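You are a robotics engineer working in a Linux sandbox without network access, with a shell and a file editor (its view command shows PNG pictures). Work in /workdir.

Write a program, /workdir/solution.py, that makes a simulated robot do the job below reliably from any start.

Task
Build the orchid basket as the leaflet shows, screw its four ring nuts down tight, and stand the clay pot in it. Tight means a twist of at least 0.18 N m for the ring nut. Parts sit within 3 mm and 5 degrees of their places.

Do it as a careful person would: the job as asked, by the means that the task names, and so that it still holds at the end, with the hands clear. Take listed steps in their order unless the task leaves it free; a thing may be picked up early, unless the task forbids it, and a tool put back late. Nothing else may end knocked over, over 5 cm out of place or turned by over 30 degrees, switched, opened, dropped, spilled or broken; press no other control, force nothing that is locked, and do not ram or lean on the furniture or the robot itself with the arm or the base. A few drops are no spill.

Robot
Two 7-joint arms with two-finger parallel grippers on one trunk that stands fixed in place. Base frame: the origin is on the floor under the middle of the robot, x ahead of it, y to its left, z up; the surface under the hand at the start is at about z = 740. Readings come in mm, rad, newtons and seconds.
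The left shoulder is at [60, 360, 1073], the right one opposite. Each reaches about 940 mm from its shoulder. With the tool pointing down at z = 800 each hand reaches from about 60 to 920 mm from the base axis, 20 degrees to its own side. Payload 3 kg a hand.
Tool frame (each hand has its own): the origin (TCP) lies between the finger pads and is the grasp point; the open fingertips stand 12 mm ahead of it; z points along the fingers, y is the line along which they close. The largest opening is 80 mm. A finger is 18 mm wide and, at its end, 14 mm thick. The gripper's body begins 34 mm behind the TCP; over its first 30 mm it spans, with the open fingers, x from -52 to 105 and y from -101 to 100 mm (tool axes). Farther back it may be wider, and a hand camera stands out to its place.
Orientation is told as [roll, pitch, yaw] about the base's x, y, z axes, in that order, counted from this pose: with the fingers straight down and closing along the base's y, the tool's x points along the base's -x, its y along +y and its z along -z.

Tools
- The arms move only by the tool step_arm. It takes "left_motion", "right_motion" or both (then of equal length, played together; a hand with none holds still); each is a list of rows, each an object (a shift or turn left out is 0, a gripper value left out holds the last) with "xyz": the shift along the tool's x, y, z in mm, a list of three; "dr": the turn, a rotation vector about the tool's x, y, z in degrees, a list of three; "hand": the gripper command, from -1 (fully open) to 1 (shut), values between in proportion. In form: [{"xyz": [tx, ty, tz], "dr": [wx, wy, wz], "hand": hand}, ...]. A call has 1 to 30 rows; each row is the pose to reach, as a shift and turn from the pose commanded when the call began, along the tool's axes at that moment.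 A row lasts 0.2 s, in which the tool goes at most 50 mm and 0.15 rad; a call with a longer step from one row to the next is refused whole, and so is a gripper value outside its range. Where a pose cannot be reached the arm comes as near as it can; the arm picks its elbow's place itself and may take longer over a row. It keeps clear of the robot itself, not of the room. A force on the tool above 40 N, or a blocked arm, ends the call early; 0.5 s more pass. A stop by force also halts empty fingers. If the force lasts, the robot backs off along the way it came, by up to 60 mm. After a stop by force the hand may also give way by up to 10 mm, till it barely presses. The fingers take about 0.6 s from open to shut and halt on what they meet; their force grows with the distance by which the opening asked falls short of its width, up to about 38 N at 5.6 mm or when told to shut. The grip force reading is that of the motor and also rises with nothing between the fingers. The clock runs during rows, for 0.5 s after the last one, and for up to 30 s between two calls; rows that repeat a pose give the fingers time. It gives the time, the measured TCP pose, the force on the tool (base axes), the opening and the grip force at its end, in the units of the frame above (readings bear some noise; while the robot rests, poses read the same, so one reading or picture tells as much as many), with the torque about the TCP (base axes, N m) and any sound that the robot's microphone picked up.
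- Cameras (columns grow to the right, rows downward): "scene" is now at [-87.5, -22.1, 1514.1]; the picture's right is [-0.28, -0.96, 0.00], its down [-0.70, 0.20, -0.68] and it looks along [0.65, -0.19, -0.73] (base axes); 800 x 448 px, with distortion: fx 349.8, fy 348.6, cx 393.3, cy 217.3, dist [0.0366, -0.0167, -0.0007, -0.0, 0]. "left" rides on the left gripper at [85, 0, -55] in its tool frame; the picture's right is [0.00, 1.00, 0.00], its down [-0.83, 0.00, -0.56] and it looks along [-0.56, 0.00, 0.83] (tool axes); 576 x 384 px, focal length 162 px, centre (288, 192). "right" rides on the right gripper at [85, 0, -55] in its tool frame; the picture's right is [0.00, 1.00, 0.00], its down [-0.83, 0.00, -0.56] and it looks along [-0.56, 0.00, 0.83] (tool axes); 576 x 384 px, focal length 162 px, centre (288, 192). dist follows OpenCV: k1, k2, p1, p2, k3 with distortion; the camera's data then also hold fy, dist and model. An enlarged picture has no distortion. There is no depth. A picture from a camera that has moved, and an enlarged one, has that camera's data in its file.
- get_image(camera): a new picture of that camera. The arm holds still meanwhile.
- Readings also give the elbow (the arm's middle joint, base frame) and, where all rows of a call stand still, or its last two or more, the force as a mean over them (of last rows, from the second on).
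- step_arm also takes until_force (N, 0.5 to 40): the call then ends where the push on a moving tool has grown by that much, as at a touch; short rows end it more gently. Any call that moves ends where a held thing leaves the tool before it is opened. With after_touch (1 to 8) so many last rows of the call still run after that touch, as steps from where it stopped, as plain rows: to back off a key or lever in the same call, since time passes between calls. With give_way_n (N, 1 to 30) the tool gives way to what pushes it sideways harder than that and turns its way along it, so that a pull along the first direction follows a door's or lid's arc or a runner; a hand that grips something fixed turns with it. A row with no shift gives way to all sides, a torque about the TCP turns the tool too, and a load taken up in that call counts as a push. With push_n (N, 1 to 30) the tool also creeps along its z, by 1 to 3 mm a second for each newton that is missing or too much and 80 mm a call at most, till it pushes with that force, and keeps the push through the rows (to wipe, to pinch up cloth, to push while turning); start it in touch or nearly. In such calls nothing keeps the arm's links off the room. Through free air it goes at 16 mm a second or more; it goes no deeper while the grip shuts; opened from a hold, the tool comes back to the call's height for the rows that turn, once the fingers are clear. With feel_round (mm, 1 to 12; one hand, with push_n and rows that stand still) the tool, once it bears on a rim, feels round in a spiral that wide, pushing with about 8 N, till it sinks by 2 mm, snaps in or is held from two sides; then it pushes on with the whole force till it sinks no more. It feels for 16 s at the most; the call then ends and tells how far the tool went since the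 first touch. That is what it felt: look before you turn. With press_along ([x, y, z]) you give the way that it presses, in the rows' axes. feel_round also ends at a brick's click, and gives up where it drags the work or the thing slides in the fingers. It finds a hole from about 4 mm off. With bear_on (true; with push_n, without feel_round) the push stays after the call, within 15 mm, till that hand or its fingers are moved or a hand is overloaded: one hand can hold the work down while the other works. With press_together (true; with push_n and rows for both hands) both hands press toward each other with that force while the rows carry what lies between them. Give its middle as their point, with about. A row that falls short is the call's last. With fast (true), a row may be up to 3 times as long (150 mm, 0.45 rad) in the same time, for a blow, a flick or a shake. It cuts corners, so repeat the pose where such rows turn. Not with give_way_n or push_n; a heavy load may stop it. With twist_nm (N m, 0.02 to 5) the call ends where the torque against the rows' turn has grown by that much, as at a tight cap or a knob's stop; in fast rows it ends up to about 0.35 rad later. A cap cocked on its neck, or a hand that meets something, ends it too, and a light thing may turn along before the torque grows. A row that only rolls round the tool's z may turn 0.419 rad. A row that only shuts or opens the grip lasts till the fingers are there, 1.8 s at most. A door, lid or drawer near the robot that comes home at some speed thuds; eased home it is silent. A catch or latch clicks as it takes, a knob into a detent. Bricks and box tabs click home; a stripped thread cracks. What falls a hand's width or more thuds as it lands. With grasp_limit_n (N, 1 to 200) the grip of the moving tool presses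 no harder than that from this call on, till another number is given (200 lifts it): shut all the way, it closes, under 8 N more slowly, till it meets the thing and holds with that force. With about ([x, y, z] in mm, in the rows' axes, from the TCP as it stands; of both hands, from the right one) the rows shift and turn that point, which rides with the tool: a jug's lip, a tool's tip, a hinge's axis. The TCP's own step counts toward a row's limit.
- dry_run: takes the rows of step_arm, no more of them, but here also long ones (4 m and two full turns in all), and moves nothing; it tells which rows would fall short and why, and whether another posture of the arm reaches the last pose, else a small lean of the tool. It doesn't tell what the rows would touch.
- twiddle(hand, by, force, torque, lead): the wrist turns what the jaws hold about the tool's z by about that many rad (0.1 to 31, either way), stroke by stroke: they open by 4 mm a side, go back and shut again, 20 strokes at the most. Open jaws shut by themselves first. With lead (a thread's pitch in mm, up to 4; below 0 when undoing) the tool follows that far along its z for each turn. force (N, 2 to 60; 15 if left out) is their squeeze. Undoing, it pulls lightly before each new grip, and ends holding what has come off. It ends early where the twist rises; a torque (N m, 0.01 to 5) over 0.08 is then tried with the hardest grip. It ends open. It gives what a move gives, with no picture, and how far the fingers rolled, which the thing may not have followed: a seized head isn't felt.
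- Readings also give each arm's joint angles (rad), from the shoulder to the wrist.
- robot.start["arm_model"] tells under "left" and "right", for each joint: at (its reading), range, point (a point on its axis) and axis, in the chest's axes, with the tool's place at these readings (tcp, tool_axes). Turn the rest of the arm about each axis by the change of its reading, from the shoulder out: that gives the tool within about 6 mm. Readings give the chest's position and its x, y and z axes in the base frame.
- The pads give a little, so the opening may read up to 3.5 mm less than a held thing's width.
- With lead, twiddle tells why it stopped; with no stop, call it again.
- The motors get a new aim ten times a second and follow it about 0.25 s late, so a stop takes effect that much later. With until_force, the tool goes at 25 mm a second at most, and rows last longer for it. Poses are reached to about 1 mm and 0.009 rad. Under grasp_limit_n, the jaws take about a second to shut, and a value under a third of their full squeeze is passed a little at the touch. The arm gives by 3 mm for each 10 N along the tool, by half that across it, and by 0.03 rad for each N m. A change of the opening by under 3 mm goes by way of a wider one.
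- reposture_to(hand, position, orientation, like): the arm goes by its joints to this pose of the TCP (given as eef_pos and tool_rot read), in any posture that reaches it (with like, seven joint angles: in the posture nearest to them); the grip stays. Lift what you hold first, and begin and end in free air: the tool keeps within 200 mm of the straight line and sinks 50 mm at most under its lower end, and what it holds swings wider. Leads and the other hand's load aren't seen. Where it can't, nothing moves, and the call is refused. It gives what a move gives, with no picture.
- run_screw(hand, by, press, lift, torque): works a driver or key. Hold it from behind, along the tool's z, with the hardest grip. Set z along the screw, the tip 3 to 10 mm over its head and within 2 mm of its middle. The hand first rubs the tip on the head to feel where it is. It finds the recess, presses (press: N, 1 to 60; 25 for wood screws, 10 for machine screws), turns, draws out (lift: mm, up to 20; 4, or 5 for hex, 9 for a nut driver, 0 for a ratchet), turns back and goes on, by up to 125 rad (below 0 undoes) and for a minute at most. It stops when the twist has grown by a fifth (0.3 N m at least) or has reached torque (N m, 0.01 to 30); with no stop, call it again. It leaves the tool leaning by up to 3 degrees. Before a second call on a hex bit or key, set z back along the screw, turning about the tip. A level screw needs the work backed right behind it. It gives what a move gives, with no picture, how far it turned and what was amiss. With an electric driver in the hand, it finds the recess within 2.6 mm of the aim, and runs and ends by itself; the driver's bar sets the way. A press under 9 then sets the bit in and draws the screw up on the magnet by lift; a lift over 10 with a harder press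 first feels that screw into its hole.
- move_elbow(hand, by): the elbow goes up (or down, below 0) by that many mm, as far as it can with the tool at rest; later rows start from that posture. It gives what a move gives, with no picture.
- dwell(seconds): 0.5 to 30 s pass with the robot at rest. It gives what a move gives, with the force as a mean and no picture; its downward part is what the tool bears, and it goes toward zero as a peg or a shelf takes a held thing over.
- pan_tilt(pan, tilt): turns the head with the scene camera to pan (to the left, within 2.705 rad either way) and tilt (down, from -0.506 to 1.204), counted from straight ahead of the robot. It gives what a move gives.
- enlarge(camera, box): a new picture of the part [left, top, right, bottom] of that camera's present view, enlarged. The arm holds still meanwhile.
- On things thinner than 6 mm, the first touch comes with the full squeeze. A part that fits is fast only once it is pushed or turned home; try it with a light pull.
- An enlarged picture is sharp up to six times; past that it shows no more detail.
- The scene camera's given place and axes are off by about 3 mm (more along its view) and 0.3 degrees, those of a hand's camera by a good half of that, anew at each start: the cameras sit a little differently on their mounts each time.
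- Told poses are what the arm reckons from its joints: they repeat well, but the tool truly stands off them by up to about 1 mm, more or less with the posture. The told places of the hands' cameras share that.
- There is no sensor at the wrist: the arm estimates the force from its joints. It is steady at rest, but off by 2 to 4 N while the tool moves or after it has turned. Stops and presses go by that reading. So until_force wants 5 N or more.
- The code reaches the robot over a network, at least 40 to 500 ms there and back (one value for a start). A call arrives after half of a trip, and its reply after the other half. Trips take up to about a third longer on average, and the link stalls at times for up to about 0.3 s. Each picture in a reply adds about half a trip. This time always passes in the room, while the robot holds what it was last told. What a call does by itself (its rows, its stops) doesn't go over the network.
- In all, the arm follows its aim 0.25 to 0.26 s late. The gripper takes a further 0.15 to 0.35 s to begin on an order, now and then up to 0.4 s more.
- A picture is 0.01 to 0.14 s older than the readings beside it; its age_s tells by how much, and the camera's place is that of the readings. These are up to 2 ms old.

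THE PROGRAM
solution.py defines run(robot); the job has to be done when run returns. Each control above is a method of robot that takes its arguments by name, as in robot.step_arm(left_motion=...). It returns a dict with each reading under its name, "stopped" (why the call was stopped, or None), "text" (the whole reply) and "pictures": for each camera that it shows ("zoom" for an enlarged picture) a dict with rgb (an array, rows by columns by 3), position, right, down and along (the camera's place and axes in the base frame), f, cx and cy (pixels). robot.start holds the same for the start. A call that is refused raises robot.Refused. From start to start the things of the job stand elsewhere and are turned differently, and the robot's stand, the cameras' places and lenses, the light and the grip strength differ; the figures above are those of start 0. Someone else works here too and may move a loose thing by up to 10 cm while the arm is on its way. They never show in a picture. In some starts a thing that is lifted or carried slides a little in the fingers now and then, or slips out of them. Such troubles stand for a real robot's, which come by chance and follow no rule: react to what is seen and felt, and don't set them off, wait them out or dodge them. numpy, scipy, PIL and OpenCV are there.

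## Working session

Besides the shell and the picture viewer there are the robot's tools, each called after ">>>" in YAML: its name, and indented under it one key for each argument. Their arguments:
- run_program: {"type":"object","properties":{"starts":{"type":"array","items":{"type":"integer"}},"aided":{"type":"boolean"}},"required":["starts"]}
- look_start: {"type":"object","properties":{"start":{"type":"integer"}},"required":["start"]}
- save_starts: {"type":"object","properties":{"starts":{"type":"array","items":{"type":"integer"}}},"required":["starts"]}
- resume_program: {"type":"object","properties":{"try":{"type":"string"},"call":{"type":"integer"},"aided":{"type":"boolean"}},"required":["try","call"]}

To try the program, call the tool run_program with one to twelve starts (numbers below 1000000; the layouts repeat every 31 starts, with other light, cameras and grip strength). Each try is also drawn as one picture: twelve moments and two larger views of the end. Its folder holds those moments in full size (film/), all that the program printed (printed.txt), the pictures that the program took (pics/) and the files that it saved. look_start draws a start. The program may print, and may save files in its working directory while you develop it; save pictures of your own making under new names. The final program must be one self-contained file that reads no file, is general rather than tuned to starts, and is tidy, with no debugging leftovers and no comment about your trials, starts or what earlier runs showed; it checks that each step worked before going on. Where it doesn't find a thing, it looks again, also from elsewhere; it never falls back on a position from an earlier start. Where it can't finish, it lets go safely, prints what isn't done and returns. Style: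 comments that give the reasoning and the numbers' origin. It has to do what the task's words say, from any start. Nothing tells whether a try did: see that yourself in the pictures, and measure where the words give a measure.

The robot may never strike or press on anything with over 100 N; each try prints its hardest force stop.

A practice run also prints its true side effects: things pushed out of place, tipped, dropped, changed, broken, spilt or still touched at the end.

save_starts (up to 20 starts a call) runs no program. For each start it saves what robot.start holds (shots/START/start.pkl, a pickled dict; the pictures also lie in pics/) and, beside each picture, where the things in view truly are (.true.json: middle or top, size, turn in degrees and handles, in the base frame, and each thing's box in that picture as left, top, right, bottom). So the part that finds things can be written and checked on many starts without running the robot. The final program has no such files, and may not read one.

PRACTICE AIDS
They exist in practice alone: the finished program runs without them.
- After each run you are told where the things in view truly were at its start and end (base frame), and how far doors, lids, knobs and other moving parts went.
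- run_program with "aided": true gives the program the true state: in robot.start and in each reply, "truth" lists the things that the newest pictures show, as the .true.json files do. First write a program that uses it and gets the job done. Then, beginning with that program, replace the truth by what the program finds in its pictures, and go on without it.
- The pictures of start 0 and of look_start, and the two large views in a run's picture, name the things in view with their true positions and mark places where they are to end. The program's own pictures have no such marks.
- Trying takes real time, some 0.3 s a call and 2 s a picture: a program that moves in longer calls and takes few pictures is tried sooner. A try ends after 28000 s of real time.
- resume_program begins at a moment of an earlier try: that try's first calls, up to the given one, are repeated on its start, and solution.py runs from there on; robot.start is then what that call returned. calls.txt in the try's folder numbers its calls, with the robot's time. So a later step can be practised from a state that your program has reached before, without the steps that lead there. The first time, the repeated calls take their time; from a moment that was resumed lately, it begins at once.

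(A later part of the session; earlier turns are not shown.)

```bash
cd /workdir/dev; cat src/10_fit.py src/15_boxes.py
```

```text
# ---------------------------------------------------------------- shapes
def corners(middle, half):
    return np.array(list(itertools.product((-1, 1), repeat=3))) * half + middle


def circle(radius, middle, count=24):
    angle = np.linspace(0, 2 * math.pi, count + 1)
    return radius * np.stack([np.cos(angle), np.sin(angle), 0 * angle], 1) + middle


def lathe(profile, middle=(0, 0, 0), count=24):
    """Points of a round body, from its (radius, height) pairs."""
    return np.vstack([circle(r, z * UP + middle, count) for r, z in profile])


# How the tones (brightness, yellow, red) change on the way out over an outline.
ANY, WARM, PALE, SHADED = (0, 0, 0), (0, -1, 0), (-0.7, -1, 0), (1, 0, 0)
BEVEL = 1.5     # of the wooden parts' edges


class Shape:
    """What a camera sees of a thing, in the thing's own frame.

    bodies: (corner points, tones) of convex bodies, whose outlines are edges.
    lines: rims that are seen from all sides.  rings: (middle line, tube radius).
    creases: (ends, normal of the face beneath), edges only while that face is seen.
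    boxes: (middle, half sizes) of what hides the edges behind it.
    """

    def __init__(self):
        self.bodies, self.lines, self.rings, self.creases, self.boxes = [], [], [], [], []

    def add_wood(self, middle, half, tones=ANY):
        self.bodies.append((np.vstack([corners(middle, half - BEVEL * (1 - axis))
                                       for axis in np.eye(3)]), tones))
        top = corners(middle, np.subtract(half, BEVEL / 2))
        self.creases += [(top[[1, 3]], (-1, 0, 0)), (top[[5, 7]], (1, 0, 0)),
                         (top[[1, 5]], (0, -1, 0)), (top[[3, 7]], (0, 1, 0))]
        self.boxes.append((middle, np.subtract(half, BEVEL * 2 / 3)))
        return self

    def points(self):
        return np.vstack([body for body, _ in self.bodies] + [line for line, _ in self.rings])


def slat_shape(tones):
    """A slat about its middle; its holes of 6.8 mm are chamfered to 9."""
    shape = Shape().add_wood((0, 0, 0), SLAT, tones)
    for x in (-PITCH, PITCH):
        shape.lines.append(circle(4.5, (x, 0, SLAT[2])))
        shape.bodies.append((circle(3.4, (x, 0, SLAT[2] - 1.1)), SHADED))
    return shape


# A fallen nut rests on the shoulder of its base and the top of its ring.  This is its
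# pose over the table under the ring's middle, with x toward the top of the ring.
SLUMP = 0.224
LYING = pose((0, 0, WIRE + RING * math.sin(SLUMP)), (0, math.pi / 2 + SLUMP, 0)) \
    @ flat(0, 0, -RING_AT, math.pi / 2)


def nut_shape(frame):
    """A ring nut at a pose of the middle of its base, with the ring in its xz plane."""
    shape = Shape()
    base = [(FOOT, 0), (FOOT, 7.4), (7.15, 12)]
    shape.bodies.append((apply(frame, lathe(base, count=32)), WARM))
    shape.lines += [apply(frame, circle(radius, height * UP)) for radius, height in base[1:]]
    ring = apply(frame, circle(RING, (0, 0, 0), 40)[:, [0, 2, 1]] + RING_AT * UP)
    shape.rings.append((ring, WIRE))
    turned = np.rint(np.abs(frame[:3, :3]))
    shape.boxes += [(at, turned @ (2.1, 2.4, 2.1)) for at in ring[1::2]]
    shape.boxes += [(apply(frame, 4 * UP), turned @ half)
                    for half in ((6.5, 6.5, 4), (8.8, 3.5, 3.4), (3.5, 8.8, 3.4))]
    return shape


def pot_shape():
    """The pot over the middle of its foot: a cone with a collar, 5 mm thick."""
    shape = Shape()
    collar = [(POT_RADIUS - 1, 71), (POT_RADIUS, POT_HEIGHT)]
    shape.bodies += [(lathe([(34, 0), (44.5, 71)], count=48), WARM),
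                     (lathe(collar, count=48), WARM)]
    shape.lines += [circle(r, POT_HEIGHT * UP, 48) for r in (POT_RADIUS, POT_RADIUS - 5)]
    shape.boxes += [((0, 0, 81), half) for half in ((44, 20, 8), (34, 34, 8), (20, 44, 8))]
    shape.boxes += [((0, 0, 36), (23, 23, 36))]
    return shape


def slat_place(layer, side):
    """Where a slat belongs, in the basket's frame (x along the runners)."""
    height = 16 * layer + 24
    if layer % 2:
        return flat(0, side * PITCH, height, 0)
    return flat(side * PITCH, 0, height, math.pi / 2)


def basket_shape(slats=()):
    """The floor with the given (layer, side) slats."""
    shape = Shape()
    for y in (-PITCH, PITCH):
        shape.add_wood((0, y, SLAT[2]), SLAT)
    for x in (-39, -13, 13, 39):
        shape.add_wood((x, 0, FLOOR_TOP - 4), (9, 75, 4))
    for layer, side in slats:
        shape.add_wood(slat_place(layer, side)[:3, 3], SLAT[[0, 1, 2] if layer % 2 else [1, 0, 2]])
    for rod in RODS:
        shape.bodies.append((lathe([(3, 15), (3, ROD_TOP - 1), (2, ROD_TOP)], rod, 16), WARM))
    return shape


def hand_boxes(opening):
    """The fingers and the gripper's body in the tool frame, as (middle, half sizes)."""
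    boxes = [((0, 0, -72.5), (21, 103, 39.5))]
    for side in (-1, 1):
        boxes += [((0, side * (opening / 2 + 7.25), 2), (9.5, 7.25, 10)),
                  ((0, side * (opening / 2 + 10.5), -14), (10.5, 10.5, 6)),
                  ((0, side * (opening / 2 + 13.5), -27), (11.5, 13.5, 7))]
    return boxes


# ---------------------------------------------------------------- pictures
class View:
    """A picture with its camera, and what is known to stand in its way."""

    def __init__(self, picture, screens=()):
        self.eye = np.array(picture['position'], float)
        self.axes = np.array([picture[name] for name in ('right', 'down', 'along')], float)
        self.focal = picture['f']
        self.centre = np.array([picture['cx'], picture['cy']]) - 0.5
        self.screens = list(screens)        # (pose, boxes)
        self.rgb = picture['rgb']
        # In logarithms, shade moves the brightness only and a colour cast is an offset.
        red, green, blue = cv2.split(np.log(
            cv2.GaussianBlur(self.rgb.astype(np.float32), (0, 0), 0.7) + 12))
        self.tones = np.dstack([(red + green + blue) / 3, (red + green) / 2 - blue, red - green])
        self.size = np.array(self.rgb.shape[1::-1])

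    def project(self, points):
        local = (points - self.eye) @ self.axes.T
        return self.centre + self.focal * local[..., :2] / np.maximum(local[..., 2:], 1)

    def point(self, pixel, height):
        """Where the sight line through a pixel crosses a height."""
        ray = np.append((np.asarray(pixel) - self.centre) / self.focal, 1) @ self.axes
        return self.eye + ray * (height - self.eye[2]) / ray[2]

    def shows(self, points, screens=()):
        """Which points lie in the picture with no known box in front of them."""
        pixels = self.project(points)
        seen = ((pixels > 3) & (pixels < self.size - 4)).all(-1)
        for frame, boxes in list(screens) + self.screens:
            back = inverse(frame)
            middle, half = (np.array(column, float) for column in zip(*boxes))
            start = apply(back, points)[:, None] - middle
            way = apply(back, self.eye) - middle - start + 1e-9
            reach = (half - 0.3) / np.abs(way)     # shrunk: a box's own edges stay seen
            enter, leave = (-start / way - reach).max(2), (-start / way + reach).min(2)
            seen &= ~((enter < leave) & (leave > 0) & (enter < 1)).any(1)
        return seen


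def sample(image, pixels, border=cv2.BORDER_REPLICATE):
    return cv2.remap(image, pixels.astype(np.float32), None, cv2.INTER_LINEAR, borderMode=border)


def edge_points(view, shape, frame):
    """Points on the shape's visible edges, their normals in the picture, their tones."""
    curves = [(apply(frame, line), ANY) for line in shape.lines]
    eye = apply(inverse(frame), view.eye)
    curves += [(apply(frame, ends), ANY) for ends, normal in shape.creases
               if (eye - ends[0]) @ normal > 0.15 * np.linalg.norm(eye - ends.mean(0))]
    for body, tones in shape.bodies:
        body = apply(frame, body)
        hull = cv2.convexHull(view.project(body).astype(np.float32), returnPoints=False)[:, 0]
        curves.append((body[np.append(hull, hull[0])], tones))
    for line, radius in shape.rings:
        line = apply(frame, line)
        out = np.cross(np.gradient(line, axis=0), line - view.eye)
        out *= radius / np.linalg.norm(out, axis=1, keepdims=True)
        curves += [(line + out, WARM), ((line - out)[::-1], WARM)]
    lengths = [np.hypot(*np.diff(view.project(curve), axis=0).T) for curve, _ in curves]
    # Some 400 points are plenty; closer than 2 px they tell nothing new.
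    spacing = np.clip(sum(min(length.sum(), 1000) for length in lengths) / 400, 2, 8)
    points, normals, signs = [], [], []
    for (curve, tones), length in zip(curves, lengths):
        run = np.append(0, np.cumsum(length))
        at = np.linspace(0, run[-1], 2 * int(min(run[-1] / spacing, 300) + 4) + 1)[1::2]
        part = np.clip(np.searchsorted(run, at) - 1, 0, len(length) - 1)
        share = (at - run[part]) / (length[part] + 1e-9)
        points.append(curve[part] + share[:, None] * (curve[part + 1] - curve[part]))
        along = np.diff(view.project(curve), axis=0)[part] / (length[part, None] + 1e-9)
        normals.append(along[:, ::-1] * (1, -1))
        signs.append(np.tile(tones, (len(at), 1)))
    points, normals, signs = np.vstack(points), np.vstack(normals), np.vstack(signs)
    seen = view.shows(points, [(frame, shape.boxes)])
    return points[seen], normals[seen], signs[seen]


class Edges:
    """The picture's edges near a shape's own, searched along the normals."""

    def __init__(self, view, shape, frame, span):
        points, normals, signs = edge_points(view, shape, frame)
        self.count = len(points)
        if self.count < 12:
            return
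        # Pixels along the normal for each mm and rad about the shape's own axes.
        depth = (points - view.eye) @ view.axes[2]
        slant = ((view.project(points) - view.centre) * normals).sum(1) / view.focal
        pull = np.column_stack([normals, -slant]) @ view.axes * (view.focal / depth)[:, None]
        pull = pull @ frame[:3, :3]
        self.rates = np.hstack([pull, np.cross(apply(inverse(frame), points), pull)])
        self.spread = np.linalg.norm(self.rates * span, axis=1)
        # Long edges leave a shape free to slide along them, so the few points that hold
        # it that way count more: half of the weight goes by leverage.
        moved = self.rates * span
        leverage = (moved @ np.linalg.inv(moved.T @ moved + np.eye(6)) * moved).sum(1) + 1e-9
        self.weights = (leverage / leverage.sum() + 1 / self.count) / 2
        self.reach = int(min(self.spread.max() * 1.3, 90)) + 5
        self.steps = np.arange(-self.reach, self.reach + 0.25, 0.5)
        pixels = view.project(points)[:, None] + normals[:, None] * self.steps[:, None]
        along = normals[:, None, ::-1] * (1.2, -1.2)
        tones = sum(sample(view.tones, pixels + k * along) for k in (-1, 0, 1)) / 3
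        change = np.zeros_like(tones)
        change[:, 2:-2] = tones[:, 4:] - tones[:, :-4]
        # Colour counts more than brightness, which shadows and highlights change too.
        size = np.linalg.norm(change * (1, 1.5, 2), axis=2)
        # Grain makes about 0.02 over these 2 px, a real edge 0.1 and more.
        strength = size ** 2 / (size ** 2 + 0.07 ** 2)
        expected = np.clip(0.55 + (change * signs[:, None]).sum(2) / 0.1, 0.25, 1)
        strength = np.where(signs.any(1)[:, None], strength * expected, strength)
        strength *= size >= ndimage.maximum_filter1d(size, 5, axis=1)
        best = np.argsort(-strength, axis=1)[:, :min(12, 2 + self.reach // 2)]
        self.at, self.strength = self.steps[best], np.take_along_axis(strength, best, 1)

    def match(self, moves, width):
        """For each move and edge point: how well an edge agrees, and where it lies."""
        agree = self.strength[:, None] * np.exp(
            -0.5 * ((self.steps[:, None] - self.at[:, None]) / width) ** 2)
        rows = np.arange(self.count)
        cell = np.clip(np.rint((moves @ self.rates.T + self.reach) * 2).astype(int),
                       0, len(self.steps) - 1)
        return agree.max(2)[rows, cell], self.at[rows, agree.argmax(2)[rows, cell]]

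    def score(self, moves, width):
        return self.match(moves, width)[0] @ self.weights

    def settle(self, moves, span, widths):
        """Least squares toward the edges that agree, in ever narrower windows."""
        prior = np.diag(1 / np.maximum(span, 1e-6) ** 2)
        for width in widths:
            weight, at = self.match(moves, width)
            weighted = weight[:, :, None] * self.rates
            moves = np.linalg.solve(self.rates.T @ weighted + 4 * prior,
                                    (weighted * at[:, :, None]).sum(1)[..., None])[..., 0]
        return moves


def fit(view, shape, frame, span):
    """The pose near frame at which the shape's edges meet the picture's, and the
    share of them that do.  span: how far to search along and about its own axes."""
    span = np.array(span, float)
    edges = Edges(view, shape, frame, span)
    if edges.count < 12:
        return frame, 0.0
    moves = np.random.default_rng(0).uniform(-1, 1, (2500, 6)) * span
    width = max(1.5, 0.12 * np.median(edges.spread))
    moves = moves[np.argsort(-edges.score(moves, width))[:30]]
    moves = edges.settle(moves, span, np.geomspace(1.3 * width, 1.3, 5))
    move = moves[edges.score(moves, 1.3).argmax()]
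    frame = frame @ pose(move[:3], move[3:])
    # Outlines change as the shape moves, so they are drawn anew for the last step.
    edges = Edges(view, shape, frame, span / 20)
    if edges.count < 12:
        return frame, 0.0
    moves = edges.settle(np.zeros((1, 6)), span, (2, 1.5, 1, 1))
    return frame @ pose(moves[0, :3], moves[0, 3:]), float(edges.score(moves, 1.3)[0])


# ---------------------------------------------------------------- clearances
FAR = 60.0      # gaps wider than this are not worked out


def box_arrays(solids):
    """Middles, axes and half sizes of a list of (pose, half sizes)."""
    frames = np.array([frame for frame, _ in solids])
    return frames[:, :3, 3], frames[:, :3, :3], np.array([half for _, half in solids], float)


def separations(solids, others):
    """The gap between each box and each other one (below 0 they overlap): the
    widest one along their faces' normals and the cross products of their edges."""
    gaps = np.full((len(solids), len(others)), FAR)
    if not gaps.size:
        return gaps
    (middle, axes, half), (middle2, axes2, half2) = box_arrays(solids), box_arrays(others)
    reach, reach2 = ((np.abs(r) * h[:, None]).sum(2) for r, h in ((axes, half), (axes2, half2)))
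    a, b = np.nonzero((np.abs(middle[:, None] - middle2) - reach[:, None] - reach2).max(2) < FAR)
    turn = axes[a].transpose(0, 2, 1) @ axes2[b]
    shift = ((middle2[b] - middle[a])[:, None] @ axes[a])[:, 0]
    size, half, half2 = np.abs(turn), half[a], half2[b]
    first = np.abs(shift) - half - (size * half2[:, None]).sum(2)
    second = np.abs((turn * shift[..., None]).sum(1)) - half2 - (size * half[..., None]).sum(1)
    i, j = [1, 2, 0], [2, 0, 1]
    cross = np.abs(shift[:, j, None] * turn[:, i] - shift[:, i, None] * turn[:, j]) \
        - half[:, i, None] * size[:, j] - half[:, j, None] * size[:, i] \
        - half2[:, None, i] * size[..., j] - half2[:, None, j] * size[..., i]
    length = np.sqrt(np.maximum(1 - turn ** 2, 0))
    cross = np.where(length > 0.05, cross / np.maximum(length, 0.05), -1e3).reshape(-1, 9)
    gaps[a, b] = np.minimum(np.hstack([first, second, cross]).max(1), FAR)
    return gaps


def clearance(solids, others):
    return separations(solids, others).min(initial=FAR)


def clearances(groups, others):
    """The clearance of each of several lists of boxes."""
    gaps = separations([solid for group in groups for solid in group], others).min(1, initial=FAR)
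    starts = np.cumsum([0] + [len(group) for group in groups])[:-1]
    return np.minimum.reduceat(gaps, starts) if groups else gaps


def placed(frame, solids):
    return [(frame @ local, half) for local, half in solids]


def grown(solids, margin):
    return [(frame, np.add(half, margin)) for frame, half in solids]
```

```bash
cd /workdir/dev; cat src/20_survey.py
```

```text
# ---------------------------------------------------------------- finding things
FALLEN = 'fallen '          # before a kind: a slat on its side, or a nut that has toppled
ON_SIDE = SLAT[[0, 2, 1]]
SHAPES = {'dark': slat_shape(WARM), 'fallen dark': Shape().add_wood((0, 0, 0), ON_SIDE, WARM),
          'pale': slat_shape(PALE), 'fallen pale': Shape().add_wood((0, 0, 0), ON_SIDE, PALE),
          'nut': nut_shape(np.eye(4)), 'fallen nut': nut_shape(LYING),
          'pot': pot_shape(), 'floor': basket_shape()}
SLAT_OVER_WOOD = slat_shape(ANY)
# A true fit explains 0.6 to 0.9 of a shape's edges, a chance one 0.4 at most.
GOOD_FIT = 0.5
LEAN = 0.4                  # a leaflet leans back on its flap by 0.42 to 0.5


class Part:
    """A loose part: its kind, its pose, and how well it was seen."""

    def __init__(self, kind, frame, quality=1.0):
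        self.kind, self.frame, self.quality = kind, frame, quality

    def sort(self):
        """Its kind, whichever way up it lies."""
        return self.kind.removeprefix(FALLEN)

    def is_slat(self):
        return self.sort() in LAYERS

    def in_sight(self, view):
        """The share of it that a view can show."""
        return view.shows(apply(self.frame, SHAPES[self.kind].points())).mean()

    def solids(self):
        """Boxes round it, as (pose, half sizes)."""
        if self.is_slat():
            return [(self.frame, SLAT if self.kind in LAYERS else ON_SIDE)]
        if self.kind == 'floor':
            return floor_solids(self.frame)
        if self.sort() == 'nut':
            frame = self.frame if self.kind == 'nut' else self.frame @ LYING
            return [(frame @ pose(6 * UP), (9, 9, 6)), (frame @ pose(RING_AT * UP), (16, 3, 16))]
        return [(self.frame @ flat(0, 0, POT_HEIGHT / 2, k * math.pi / 4), (POT_RADIUS, 17, 45))
                for k in range(4)]


def fit_nut(view, frame, reach, height=0):
    """Fit a standing nut, whichever way its ring is turned."""
    return max((fit(view, SHAPES['nut'], frame @ flat(0, 0, 0, k * math.pi / 5),
                    (reach, reach, height, 0, 0, 0.32)) for k in range(-2, 3)), key=lambda r: r[1])


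def fit_fallen_nut(view, frame):
    """Fit a fallen nut, whichever way it points; most of its brass is 10 mm behind the ring."""
    return max((fit(view, SHAPES['fallen nut'], frame @ flat(0, 0, 0, k * math.pi / 6) @ pose((10, 0, 0)),
                    (8, 8, 0, 0, 0, 0.27)) for k in range(12)), key=lambda r: r[1])


class Plan:
    """A picture redrawn as seen from straight above, for things at one height."""
    CELL = 2.0

    def __init__(self, view, height):
        self.view, self.height = view, height
        rim = np.array([view.point(np.array(corner) * view.size, height)
                        for corner in itertools.product((0, 1), repeat=2)])
        low = np.maximum(rim.min(0)[:2], view.eye[:2] - 520)
        high = np.minimum(rim.max(0)[:2], view.eye[:2] + 520)
        self.x, self.y = (np.arange(a, b, self.CELL) for a, b in zip(low, high))
        self.points = np.stack(np.meshgrid(self.x, self.y, [height], indexing='ij'), -1)[:, :, 0]
        self.pixels = view.project(self.points)
        self.valid = ((self.pixels > 1) & (self.pixels < view.size - 2)).all(-1)

    def draw(self, image):
        return sample(image, self.pixels, cv2.BORDER_CONSTANT)

    def matches(self, mask, template, least, most):
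        """The best (score, x, y, yaw) of a template of (x, y, half x, half y, weight)
        rectangles, each of which counts with the mean of the mask under it."""
        reach = max(math.hypot(abs(x) + dx, abs(y) + dy) for x, y, dx, dy, _ in template)
        axis = np.arange(-int(reach / self.CELL), int(reach / self.CELL) + 1) * self.CELL
        u, v = np.meshgrid(axis, axis, indexing='ij')
        mask = self.draw(mask)
        yaws = np.arange(36) * math.pi / 36
        scores = []
        for yaw in yaws:
            a, b = u * math.cos(yaw) + v * math.sin(yaw), v * math.cos(yaw) - u * math.sin(yaw)
            kernel = np.zeros(u.shape, np.float32)
            for x, y, dx, dy, weight in template:
                inside = (abs(a - x) <= dx) & (abs(b - y) <= dy)
                kernel += inside * np.float32(weight / inside.sum())
            scores.append(cv2.filter2D(mask, -1, kernel, borderType=cv2.BORDER_CONSTANT))
        best, turn = np.max(scores, 0), np.argmax(scores, 0)
        peaks = np.argwhere((best > least) & (best >= cv2.dilate(best, np.ones((15, 15)))))
        return sorted(((best[i, j], self.x[i], self.y[j], yaws[turn[i, j]]) for i, j in peaks),
                      reverse=True)[:most]


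class Sighting:
    """The search for the kit's parts in one picture of the table."""

    def __init__(self, view):
        self.view = view
        # The grey table fills most of any picture, so its tones are the medians.
        self.table = np.median(view.tones[::4, ::4].reshape(-1, 3), 0)
        self.light, self.yellow, self.red = cv2.split(view.tones - self.table)
        # Wood is 0.15 to 0.45 yellower than the table; where the light burns pale
        # wood white, it still is a narrow bright strip.
        strips = cv2.morphologyEx(self.light, cv2.MORPH_TOPHAT, np.ones((31, 31)))
        strips *= view.rgb[..., 1] > 215
        self.wood = np.clip(np.maximum(self.yellow / 0.2, strips / 0.15), 0, 1)
        # Brass is 0.3 to 0.7 more yellow than red, wood 0.27 at most.
        self.brass = np.clip((self.yellow - self.red - 0.26) / 0.1, 0, 1)

    def leave_out(self, solids):
        """Search no more where these boxes stand."""
        free = 1 - outline(self.view, solids, 3)
        self.wood, self.brass = self.wood * free, self.brass * free

    def slat_kind(self, frame):
        """Dark wood is as red as it is yellow; pale wood is yellower, or brighter."""
        points = apply(frame, [(x, y, SLAT[2]) for x in range(-55, 56, 5) for y in (-4, 4)])
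        seen = self.view.shows(points)
        points = points[seen] if seen.any() else points
        tones = sample(self.view.tones, self.view.project(points)[None])[0] - self.table
        light, yellow, red = np.median(tones, 0)
        return 'dark' if red > 0.6 * yellow and red > 0.1 + 0.1 * light else 'pale'

    def slats(self, fallen):
        template = [(0, 0, 76, 7, 1), (0, 20, 76, 3, -0.3), (0, -20, 76, 3, -0.3),
                    (91, 0, 5, 7, -0.2), (-91, 0, 5, 7, -0.2)]
        found = []
        for _, x, y, yaw in Plan(self.view, TABLE + 10).matches(self.wood, template, 0.45, 20):
            frame = flat(x, y, TABLE + SLAT[2], yaw)
            frame, quality = fit(self.view, SHAPES[self.slat_kind(frame)], frame, (14, 6, 0, 0, 0, 0.07))
            seen = self.view.shows(apply(frame, np.linspace(-1, 1, 20)[:, None] * (80, 0, 0))).mean()
            if quality > GOOD_FIT and seen > 0.7 and self.holes_up(frame):
                found.append(Part(self.slat_kind(frame), frame, quality * (0.5 + 0.5 * seen)))
            elif fallen and seen == 1:
                kind = FALLEN + self.slat_kind(frame)
                frame, quality = fit(self.view, SHAPES[kind], raised(frame, 1), (9, 3, 0, 0, 0, 0.03))
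                if quality > GOOD_FIT + 0.1:    # with no holes to prove it, it ranks lower
                    found.append(Part(kind, frame, quality / 2))
        return found

    def holes_up(self, frame):
        """Whether a slat shows a hole on top at each end that is in view: a hole is
        darker than the wood beside it by 1 or so, the wood's grain by 0.15."""
        depths = []
        for x in (-PITCH, PITCH):
            hole = apply(frame, [(x + dx, dy, SLAT[2]) for dx in (-2, 0, 2) for dy in (-2, 0, 2)])
            wood = apply(frame, [(x + dx, dy, SLAT[2]) for dx in (-9, 9) for dy in (-3, 0, 3)])
            if self.view.shows(wood).all():
                hole, wood = (sample(self.light, self.view.project(points)[None])
                              for points in (hole, wood))
                depths.append(np.abs(hole - np.median(wood)).max())
        return bool(depths) and min(depths) > 0.25

    def spots(self, mask, height, size, least):
        """Places at a height where a mask is densest over about this size."""
        plan = Plan(self.view, height)
        dense = cv2.GaussianBlur(plan.draw(mask), (0, 0), size / 3 / plan.CELL)
        window = np.ones((int(size / plan.CELL) | 1,) * 2)
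        peaks = np.argwhere((dense > least) & (dense >= cv2.dilate(dense, window)))
        return [plan.points[i, j, :2] for i, j in sorted(peaks, key=lambda p: -dense[p[0], p[1]])]

    def nuts(self, fallen):
        found = []
        for x, y in self.spots(self.brass, TABLE + 20, 24, 0.1)[:8]:
            found.append(Part('nut', *fit_nut(self.view, flat(x, y, TABLE, 0), 8)))
            if fallen:
                under = self.view.point(self.view.project(np.array([x, y, TABLE + 20])), TABLE + 8)
                found.append(Part('fallen nut', *fit_fallen_nut(self.view, pose(under - 8 * UP))))
        return [nut for nut in found if nut.quality > GOOD_FIT and nut.in_sight(self.view) > 0.4]

    def pots(self):
        clay = np.clip((self.red - 0.36) / 0.08, 0, 1)      # clay 0.55, dark wood 0.35 at most
        found = [Part('pot', *fit(self.view, SHAPES['pot'], flat(x, y, TABLE, 0), (22, 22, 0, 0, 0, 0)))
                 for x, y in self.spots(clay, TABLE + 65, 80, 0.5)[:2]]
        return [pot for pot in found if pot.quality > GOOD_FIT]

    def parts(self, fallen):
        """All loose parts; with fallen, also those that have tipped over."""
        return self.slats(fallen) + self.nuts(fallen) + self.pots()

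    def basket(self, slats, before):
        """The pose of the basket with these slats on it, and the quality of the fit."""
        template = [(0, 0, 48, 75, 0.5), (0, 66, 80, 8, 0.25), (0, -66, 80, 8, 0.25),
                    (0, 98, 80, 6, -0.25), (0, -98, 80, 6, -0.25)]
        if slats:
            template += [(98, 0, 6, 80, -0.25), (-98, 0, 6, 80, -0.25)]
        else:
            template += [(68, 0, 12, 45, -0.25), (-68, 0, 12, 45, -0.25)]
        plan = Plan(self.view, TABLE + 20 + 4 * len(slats))
        shape, fits = basket_shape(slats), [(np.eye(4), 0.0)]
        for _, x, y, yaw in plan.matches(self.wood, template, 0.3, 3):
            if slats:       # its outline then no longer tells its four sides apart
                yaw = yaw_of(before) + wrap(yaw - yaw_of(before), math.pi / 2)
            fits.append(fit(self.view, shape, flat(x, y, TABLE, yaw), (16, 16, 0, 0, 0, 0.12)))
        return max(fits, key=lambda result: result[1])


def basket_solid(frame, height=ROD_TOP):
    return frame @ pose((0, 0, height / 2)), (80, 80, height / 2)


def floor_solids(frame):
    """The bare floor and its rods."""
    return [basket_solid(frame, FLOOR_TOP)] + \
        [(frame @ pose(rod + UP * ROD_TOP / 2), (3, 3, ROD_TOP / 2)) for rod in RODS]


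def outline(view, solids, margin):
    """A mask of the pixels that these boxes cover."""
    mask = np.zeros(view.size[::-1], np.float32)
    for frame, half in solids:
        points = apply(frame, corners((0, 0, 0), np.add(half, margin)))
        if ((points - view.eye) @ view.axes[2]).min() > 10:
            hull = cv2.convexHull(np.rint(view.project(points)).astype(np.int32))
            cv2.fillConvexPoly(mask, hull, 1)
    return mask


def step_along(image, axis, near, far):
    """The mean over cells near to far ahead, less that over those behind."""
    kernel = np.zeros(2 * far + 1)
    kernel[far + near:], kernel[:far - near + 1] = 1, -1
    return ndimage.correlate1d(image, kernel / (far - near + 1), axis=axis, mode='nearest')


def find_leaflets(sight, plan, hidden, behind_pot, nearest):
    """A leaflet's foot is a long sharp step from the table to brighter, grey paper."""
    light = plan.draw(sight.light)
    grey = plan.valid & ~hidden & (np.abs(plan.draw(sight.yellow)) < 0.2)
    ink = (plan.draw(sight.yellow) > 0.2) & ~ndimage.binary_dilation(hidden, iterations=2)
    rise = step_along(light, 0, 1, 2)
    foot = cv2.erode(grey.astype(np.uint8), np.ones((7, 1))) & (plan.x > nearest)[:, None]
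    foot &= (rise > 0.1) & (rise > 0.4 * step_along(light, 0, 8, 12)) & (step_along(light, 0, 3, 14) > 0.08)
    foot = cv2.morphologyEx(foot, cv2.MORPH_OPEN, np.ones((1, 9)))
    labels, count = ndimage.label(cv2.dilate(foot, np.ones((3, 21))))   # rods break the line
    solids = []
    for label in range(1, count + 1):
        x, y = plan.points[(labels == label) & (foot > 0)][:, :2].T
        if np.ptp(y) < 50:
            continue
        slope, offset = np.polyfit(y, x, 1)
        ends = [y.min(), y.max()]
        # Unlike a shadow's edge, it has drawings behind it, over a tenth of the paper.
        back = plan.x[:, None] - offset - slope * plan.y
        paper = (back > 8) & (back < 64) & (plan.y > ends[0]) & (plan.y < ends[1]) & plan.valid
        column, row = plan.view.project(np.array([x.mean(), y.mean(), TABLE])).astype(int)
        if abs(slope) > 0.25 or (paper & ink).sum() < 0.05 * paper.sum() \
                or outline(plan.view, solids, 0)[row, column]:
            continue
        for end, way in enumerate((-1, 1)):     # an end behind the pot may lie further on
            for _ in range(8):
                ends[end] += 5 * way * behind_pot[np.abs(plan.x - offset - slope * ends[end]).argmin(),
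                                                  np.abs(plan.y - ends[end] - 8 * way).argmin()]
        middle = np.mean(ends)
        base = flat(offset + slope * middle, middle, TABLE, -math.atan(slope))
        solids.append((base @ pose(turn=(0, LEAN, 0)) @ pose((50, 0, 150)),
                       (50, np.ptp(ends) / 2 + 3, 150)))
    return solids


def find_border(sight, plan, hidden, axis, limit):
    """The place, below limit on this axis, of the strongest long step in tone, where a
    wall or the floor begins, and its size.  Shadows are neither long nor coloured."""
    tones = np.where((plan.valid & ~hidden)[..., None], plan.draw(sight.view.tones), np.nan)
    step = np.abs(step_along(tones[..., 1], axis, 2, 6)) + 0.1 * np.abs(step_along(tones[..., 0], axis, 1, 2))
    step = np.moveaxis(step, axis, 0)
    places = (plan.x, plan.y)[axis]
    rows = np.flatnonzero((np.isfinite(step).sum(1) > 50) & (places < limit))
    if not len(rows):
        return 0.0, 0.0
    sizes = np.nanmedian(step[rows], 1)
    return sizes.max(), places[rows[sizes.argmax()]]


def find_strangers(sight, plan, hidden):
    """Boxes round all that is coloured and not ours.  From above, a thing seems to
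    stretch away from the camera by as much as it is tall, which bounds its height."""
    odd = np.maximum(np.abs(plan.draw(sight.yellow)), np.abs(plan.draw(sight.red))) > 0.22
    odd = cv2.morphologyEx((odd & plan.valid & ~hidden).astype(np.uint8), cv2.MORPH_OPEN, np.ones((3, 3)))
    labels, count = ndimage.label(odd)
    eye, solids = sight.view.eye, []
    for label in range(1, count + 1):
        points = plan.points[labels == label][:, :2]
        if len(points) < 25:
            continue
        away = np.hypot(*(points - eye[:2]).T)
        middle, size, angle = cv2.minAreaRect(points.astype(np.float32))
        # Little that lies on a table is much taller than it is wide.
        height = min((eye[2] - TABLE) * (1 - away.min() / away.max()), 1.5 * min(size), 140)
        solids.append((flat(*middle, TABLE + height / 2, math.radians(angle)),
                       (size[0] / 2, size[1] / 2, height / 2)))
    return solids


class Scene:
    """All that is known of the table."""

    def __init__(self):
        self.parts = []         # loose parts
        self.basket = None      # the floor's pose
        self.slats = []         # (layer, side) of the slats that are on
        self.nuts = []          # numbers of the rods that have their nut
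        self.potted = False     # whether the pot is in
        self.leaflets, self.strangers = [], []      # boxes that must not be touched
        self.wall = None        # y of the wall on the right
        self.front = None       # x from which on the table is known to bear

    def add(self, parts):
        """Take in parts; of two sightings in one place the better one stays."""
        kept = []
        for part in sorted(self.parts + parts, key=lambda part: -part.quality):
            inside = self.basket is not None and \
                np.abs(apply(inverse(self.basket), part.frame[:3, 3])[:2]).max() < 78
            spare = sum(other.sort() == part.sort() for other in kept) >= self.to_place(part.sort())
            if not (inside or spare or any(same_place(part, other) for other in kept)):
                kept.append(part)
        self.parts = kept

    def basket_solids(self):
        if self.basket is None:
            return []
        solids = floor_solids(self.basket)
        solids += [(self.basket @ slat_place(*place), SLAT) for place in self.slats]
        solids += Part('pot', raised(self.basket, FLOOR_TOP)).solids() * self.potted
        return solids + [(self.basket @ pose(RODS[rod] + UP * (STACK_TOP + 21)), (15, 15, 21))
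                         for rod in self.nuts]

    def to_place(self, kind):
        """How many parts of a kind are not on the basket yet."""
        if kind in LAYERS:
            return 2 * LAYERS.count(kind) - sum(LAYERS[layer] == kind for layer, _ in self.slats)
        return len(RODS) - len(self.nuts) if kind == 'nut' else 1 - self.potted

    def loose(self, kind):
        return [part for part in self.parts if part.kind == kind]

    def complete(self):
        """Whether everything is accounted for."""
        return self.basket is not None and \
            len(self.parts) == sum(self.to_place(kind) for kind in ('dark', 'pale', 'nut', 'pot'))

    def screened(self, view):
        """The view, knowing that the basket hides what lies behind it."""
        view = copy.copy(view)
        if self.basket is not None:
            view.screens = view.screens + [(self.basket, basket_shape(self.slats).boxes)]
        return view

    def survey(self, views, fallen):
        """Find the basket and the parts anew, and the first time their surroundings."""
        sights = [Sighting(view) for view in views]
        frame, quality = max((sight.basket(self.slats, self.basket) for sight in sights),
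                             key=lambda result: result[1])
        if quality > GOOD_FIT:
            self.basket = frame
        for sight in sights:
            sight.view = self.screened(sight.view)
            sight.leave_out(self.basket_solids() + self.leaflets + self.strangers)
        found = [part for sight in sights for part in sight.parts(fallen)]
        for nut in (part for part in found if fallen and part.sort() == 'nut'):
            # From one side a standing nut can look like a fallen one, but not from all.
            nut.quality = np.average(
                [fit(sight.view, SHAPES[nut.kind], nut.frame, (5, 5, 0, 0, 0, 0.1))[1] for sight in sights],
                weights=[nut.in_sight(sight.view) ** 4 for sight in sights])
        self.parts = []
        self.add(found)
        if self.wall is None and self.basket is not None:
            self.survey_room(sights)

    def survey_room(self, sights):
        ours = [solid for part in self.parts for solid in part.solids()]
        ours += floor_solids(self.basket)
        plans = [(sight, Plan(sight.view, TABLE)) for sight in sights]
        walls, fronts = [], []
        for sight, plan in plans:
            hidden = plan.draw(outline(sight.view, ours, 2)) > 0
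            pot = outline(sight.view, [box for pot in self.loose('pot') for box in pot.solids()], 0)
            self.leaflets += find_leaflets(sight, plan, hidden, plan.draw(pot) > 0,
                                           self.basket[0, 3] + 60)
            walls.append(find_border(sight, plan, hidden, 1, -450))
            fronts.append(find_border(sight, plan, hidden, 0, 400))
        # A wall is about 0.1 yellower than the table, the floor more; grain makes 0.02.
        size, self.wall = max(walls)
        if size < 0.04:
            self.wall = min(plan.y[0] for _, plan in plans)
        size, self.front = max(fronts)
        if size < 0.06:
            self.front = min(plan.x[0] for _, plan in plans)
        for sight, plan in plans:
            hidden = plan.draw(outline(sight.view, ours + self.leaflets, 8)) > 0
            hidden |= (plan.x < self.front + 6)[:, None] | (plan.y < self.wall + 12)
            self.strangers += find_strangers(sight, plan, hidden)


def same_place(part, other):
    """Whether two sightings overlap, so that they cannot both be true."""
    return clearance(part.solids(), other.solids()) < -4
```

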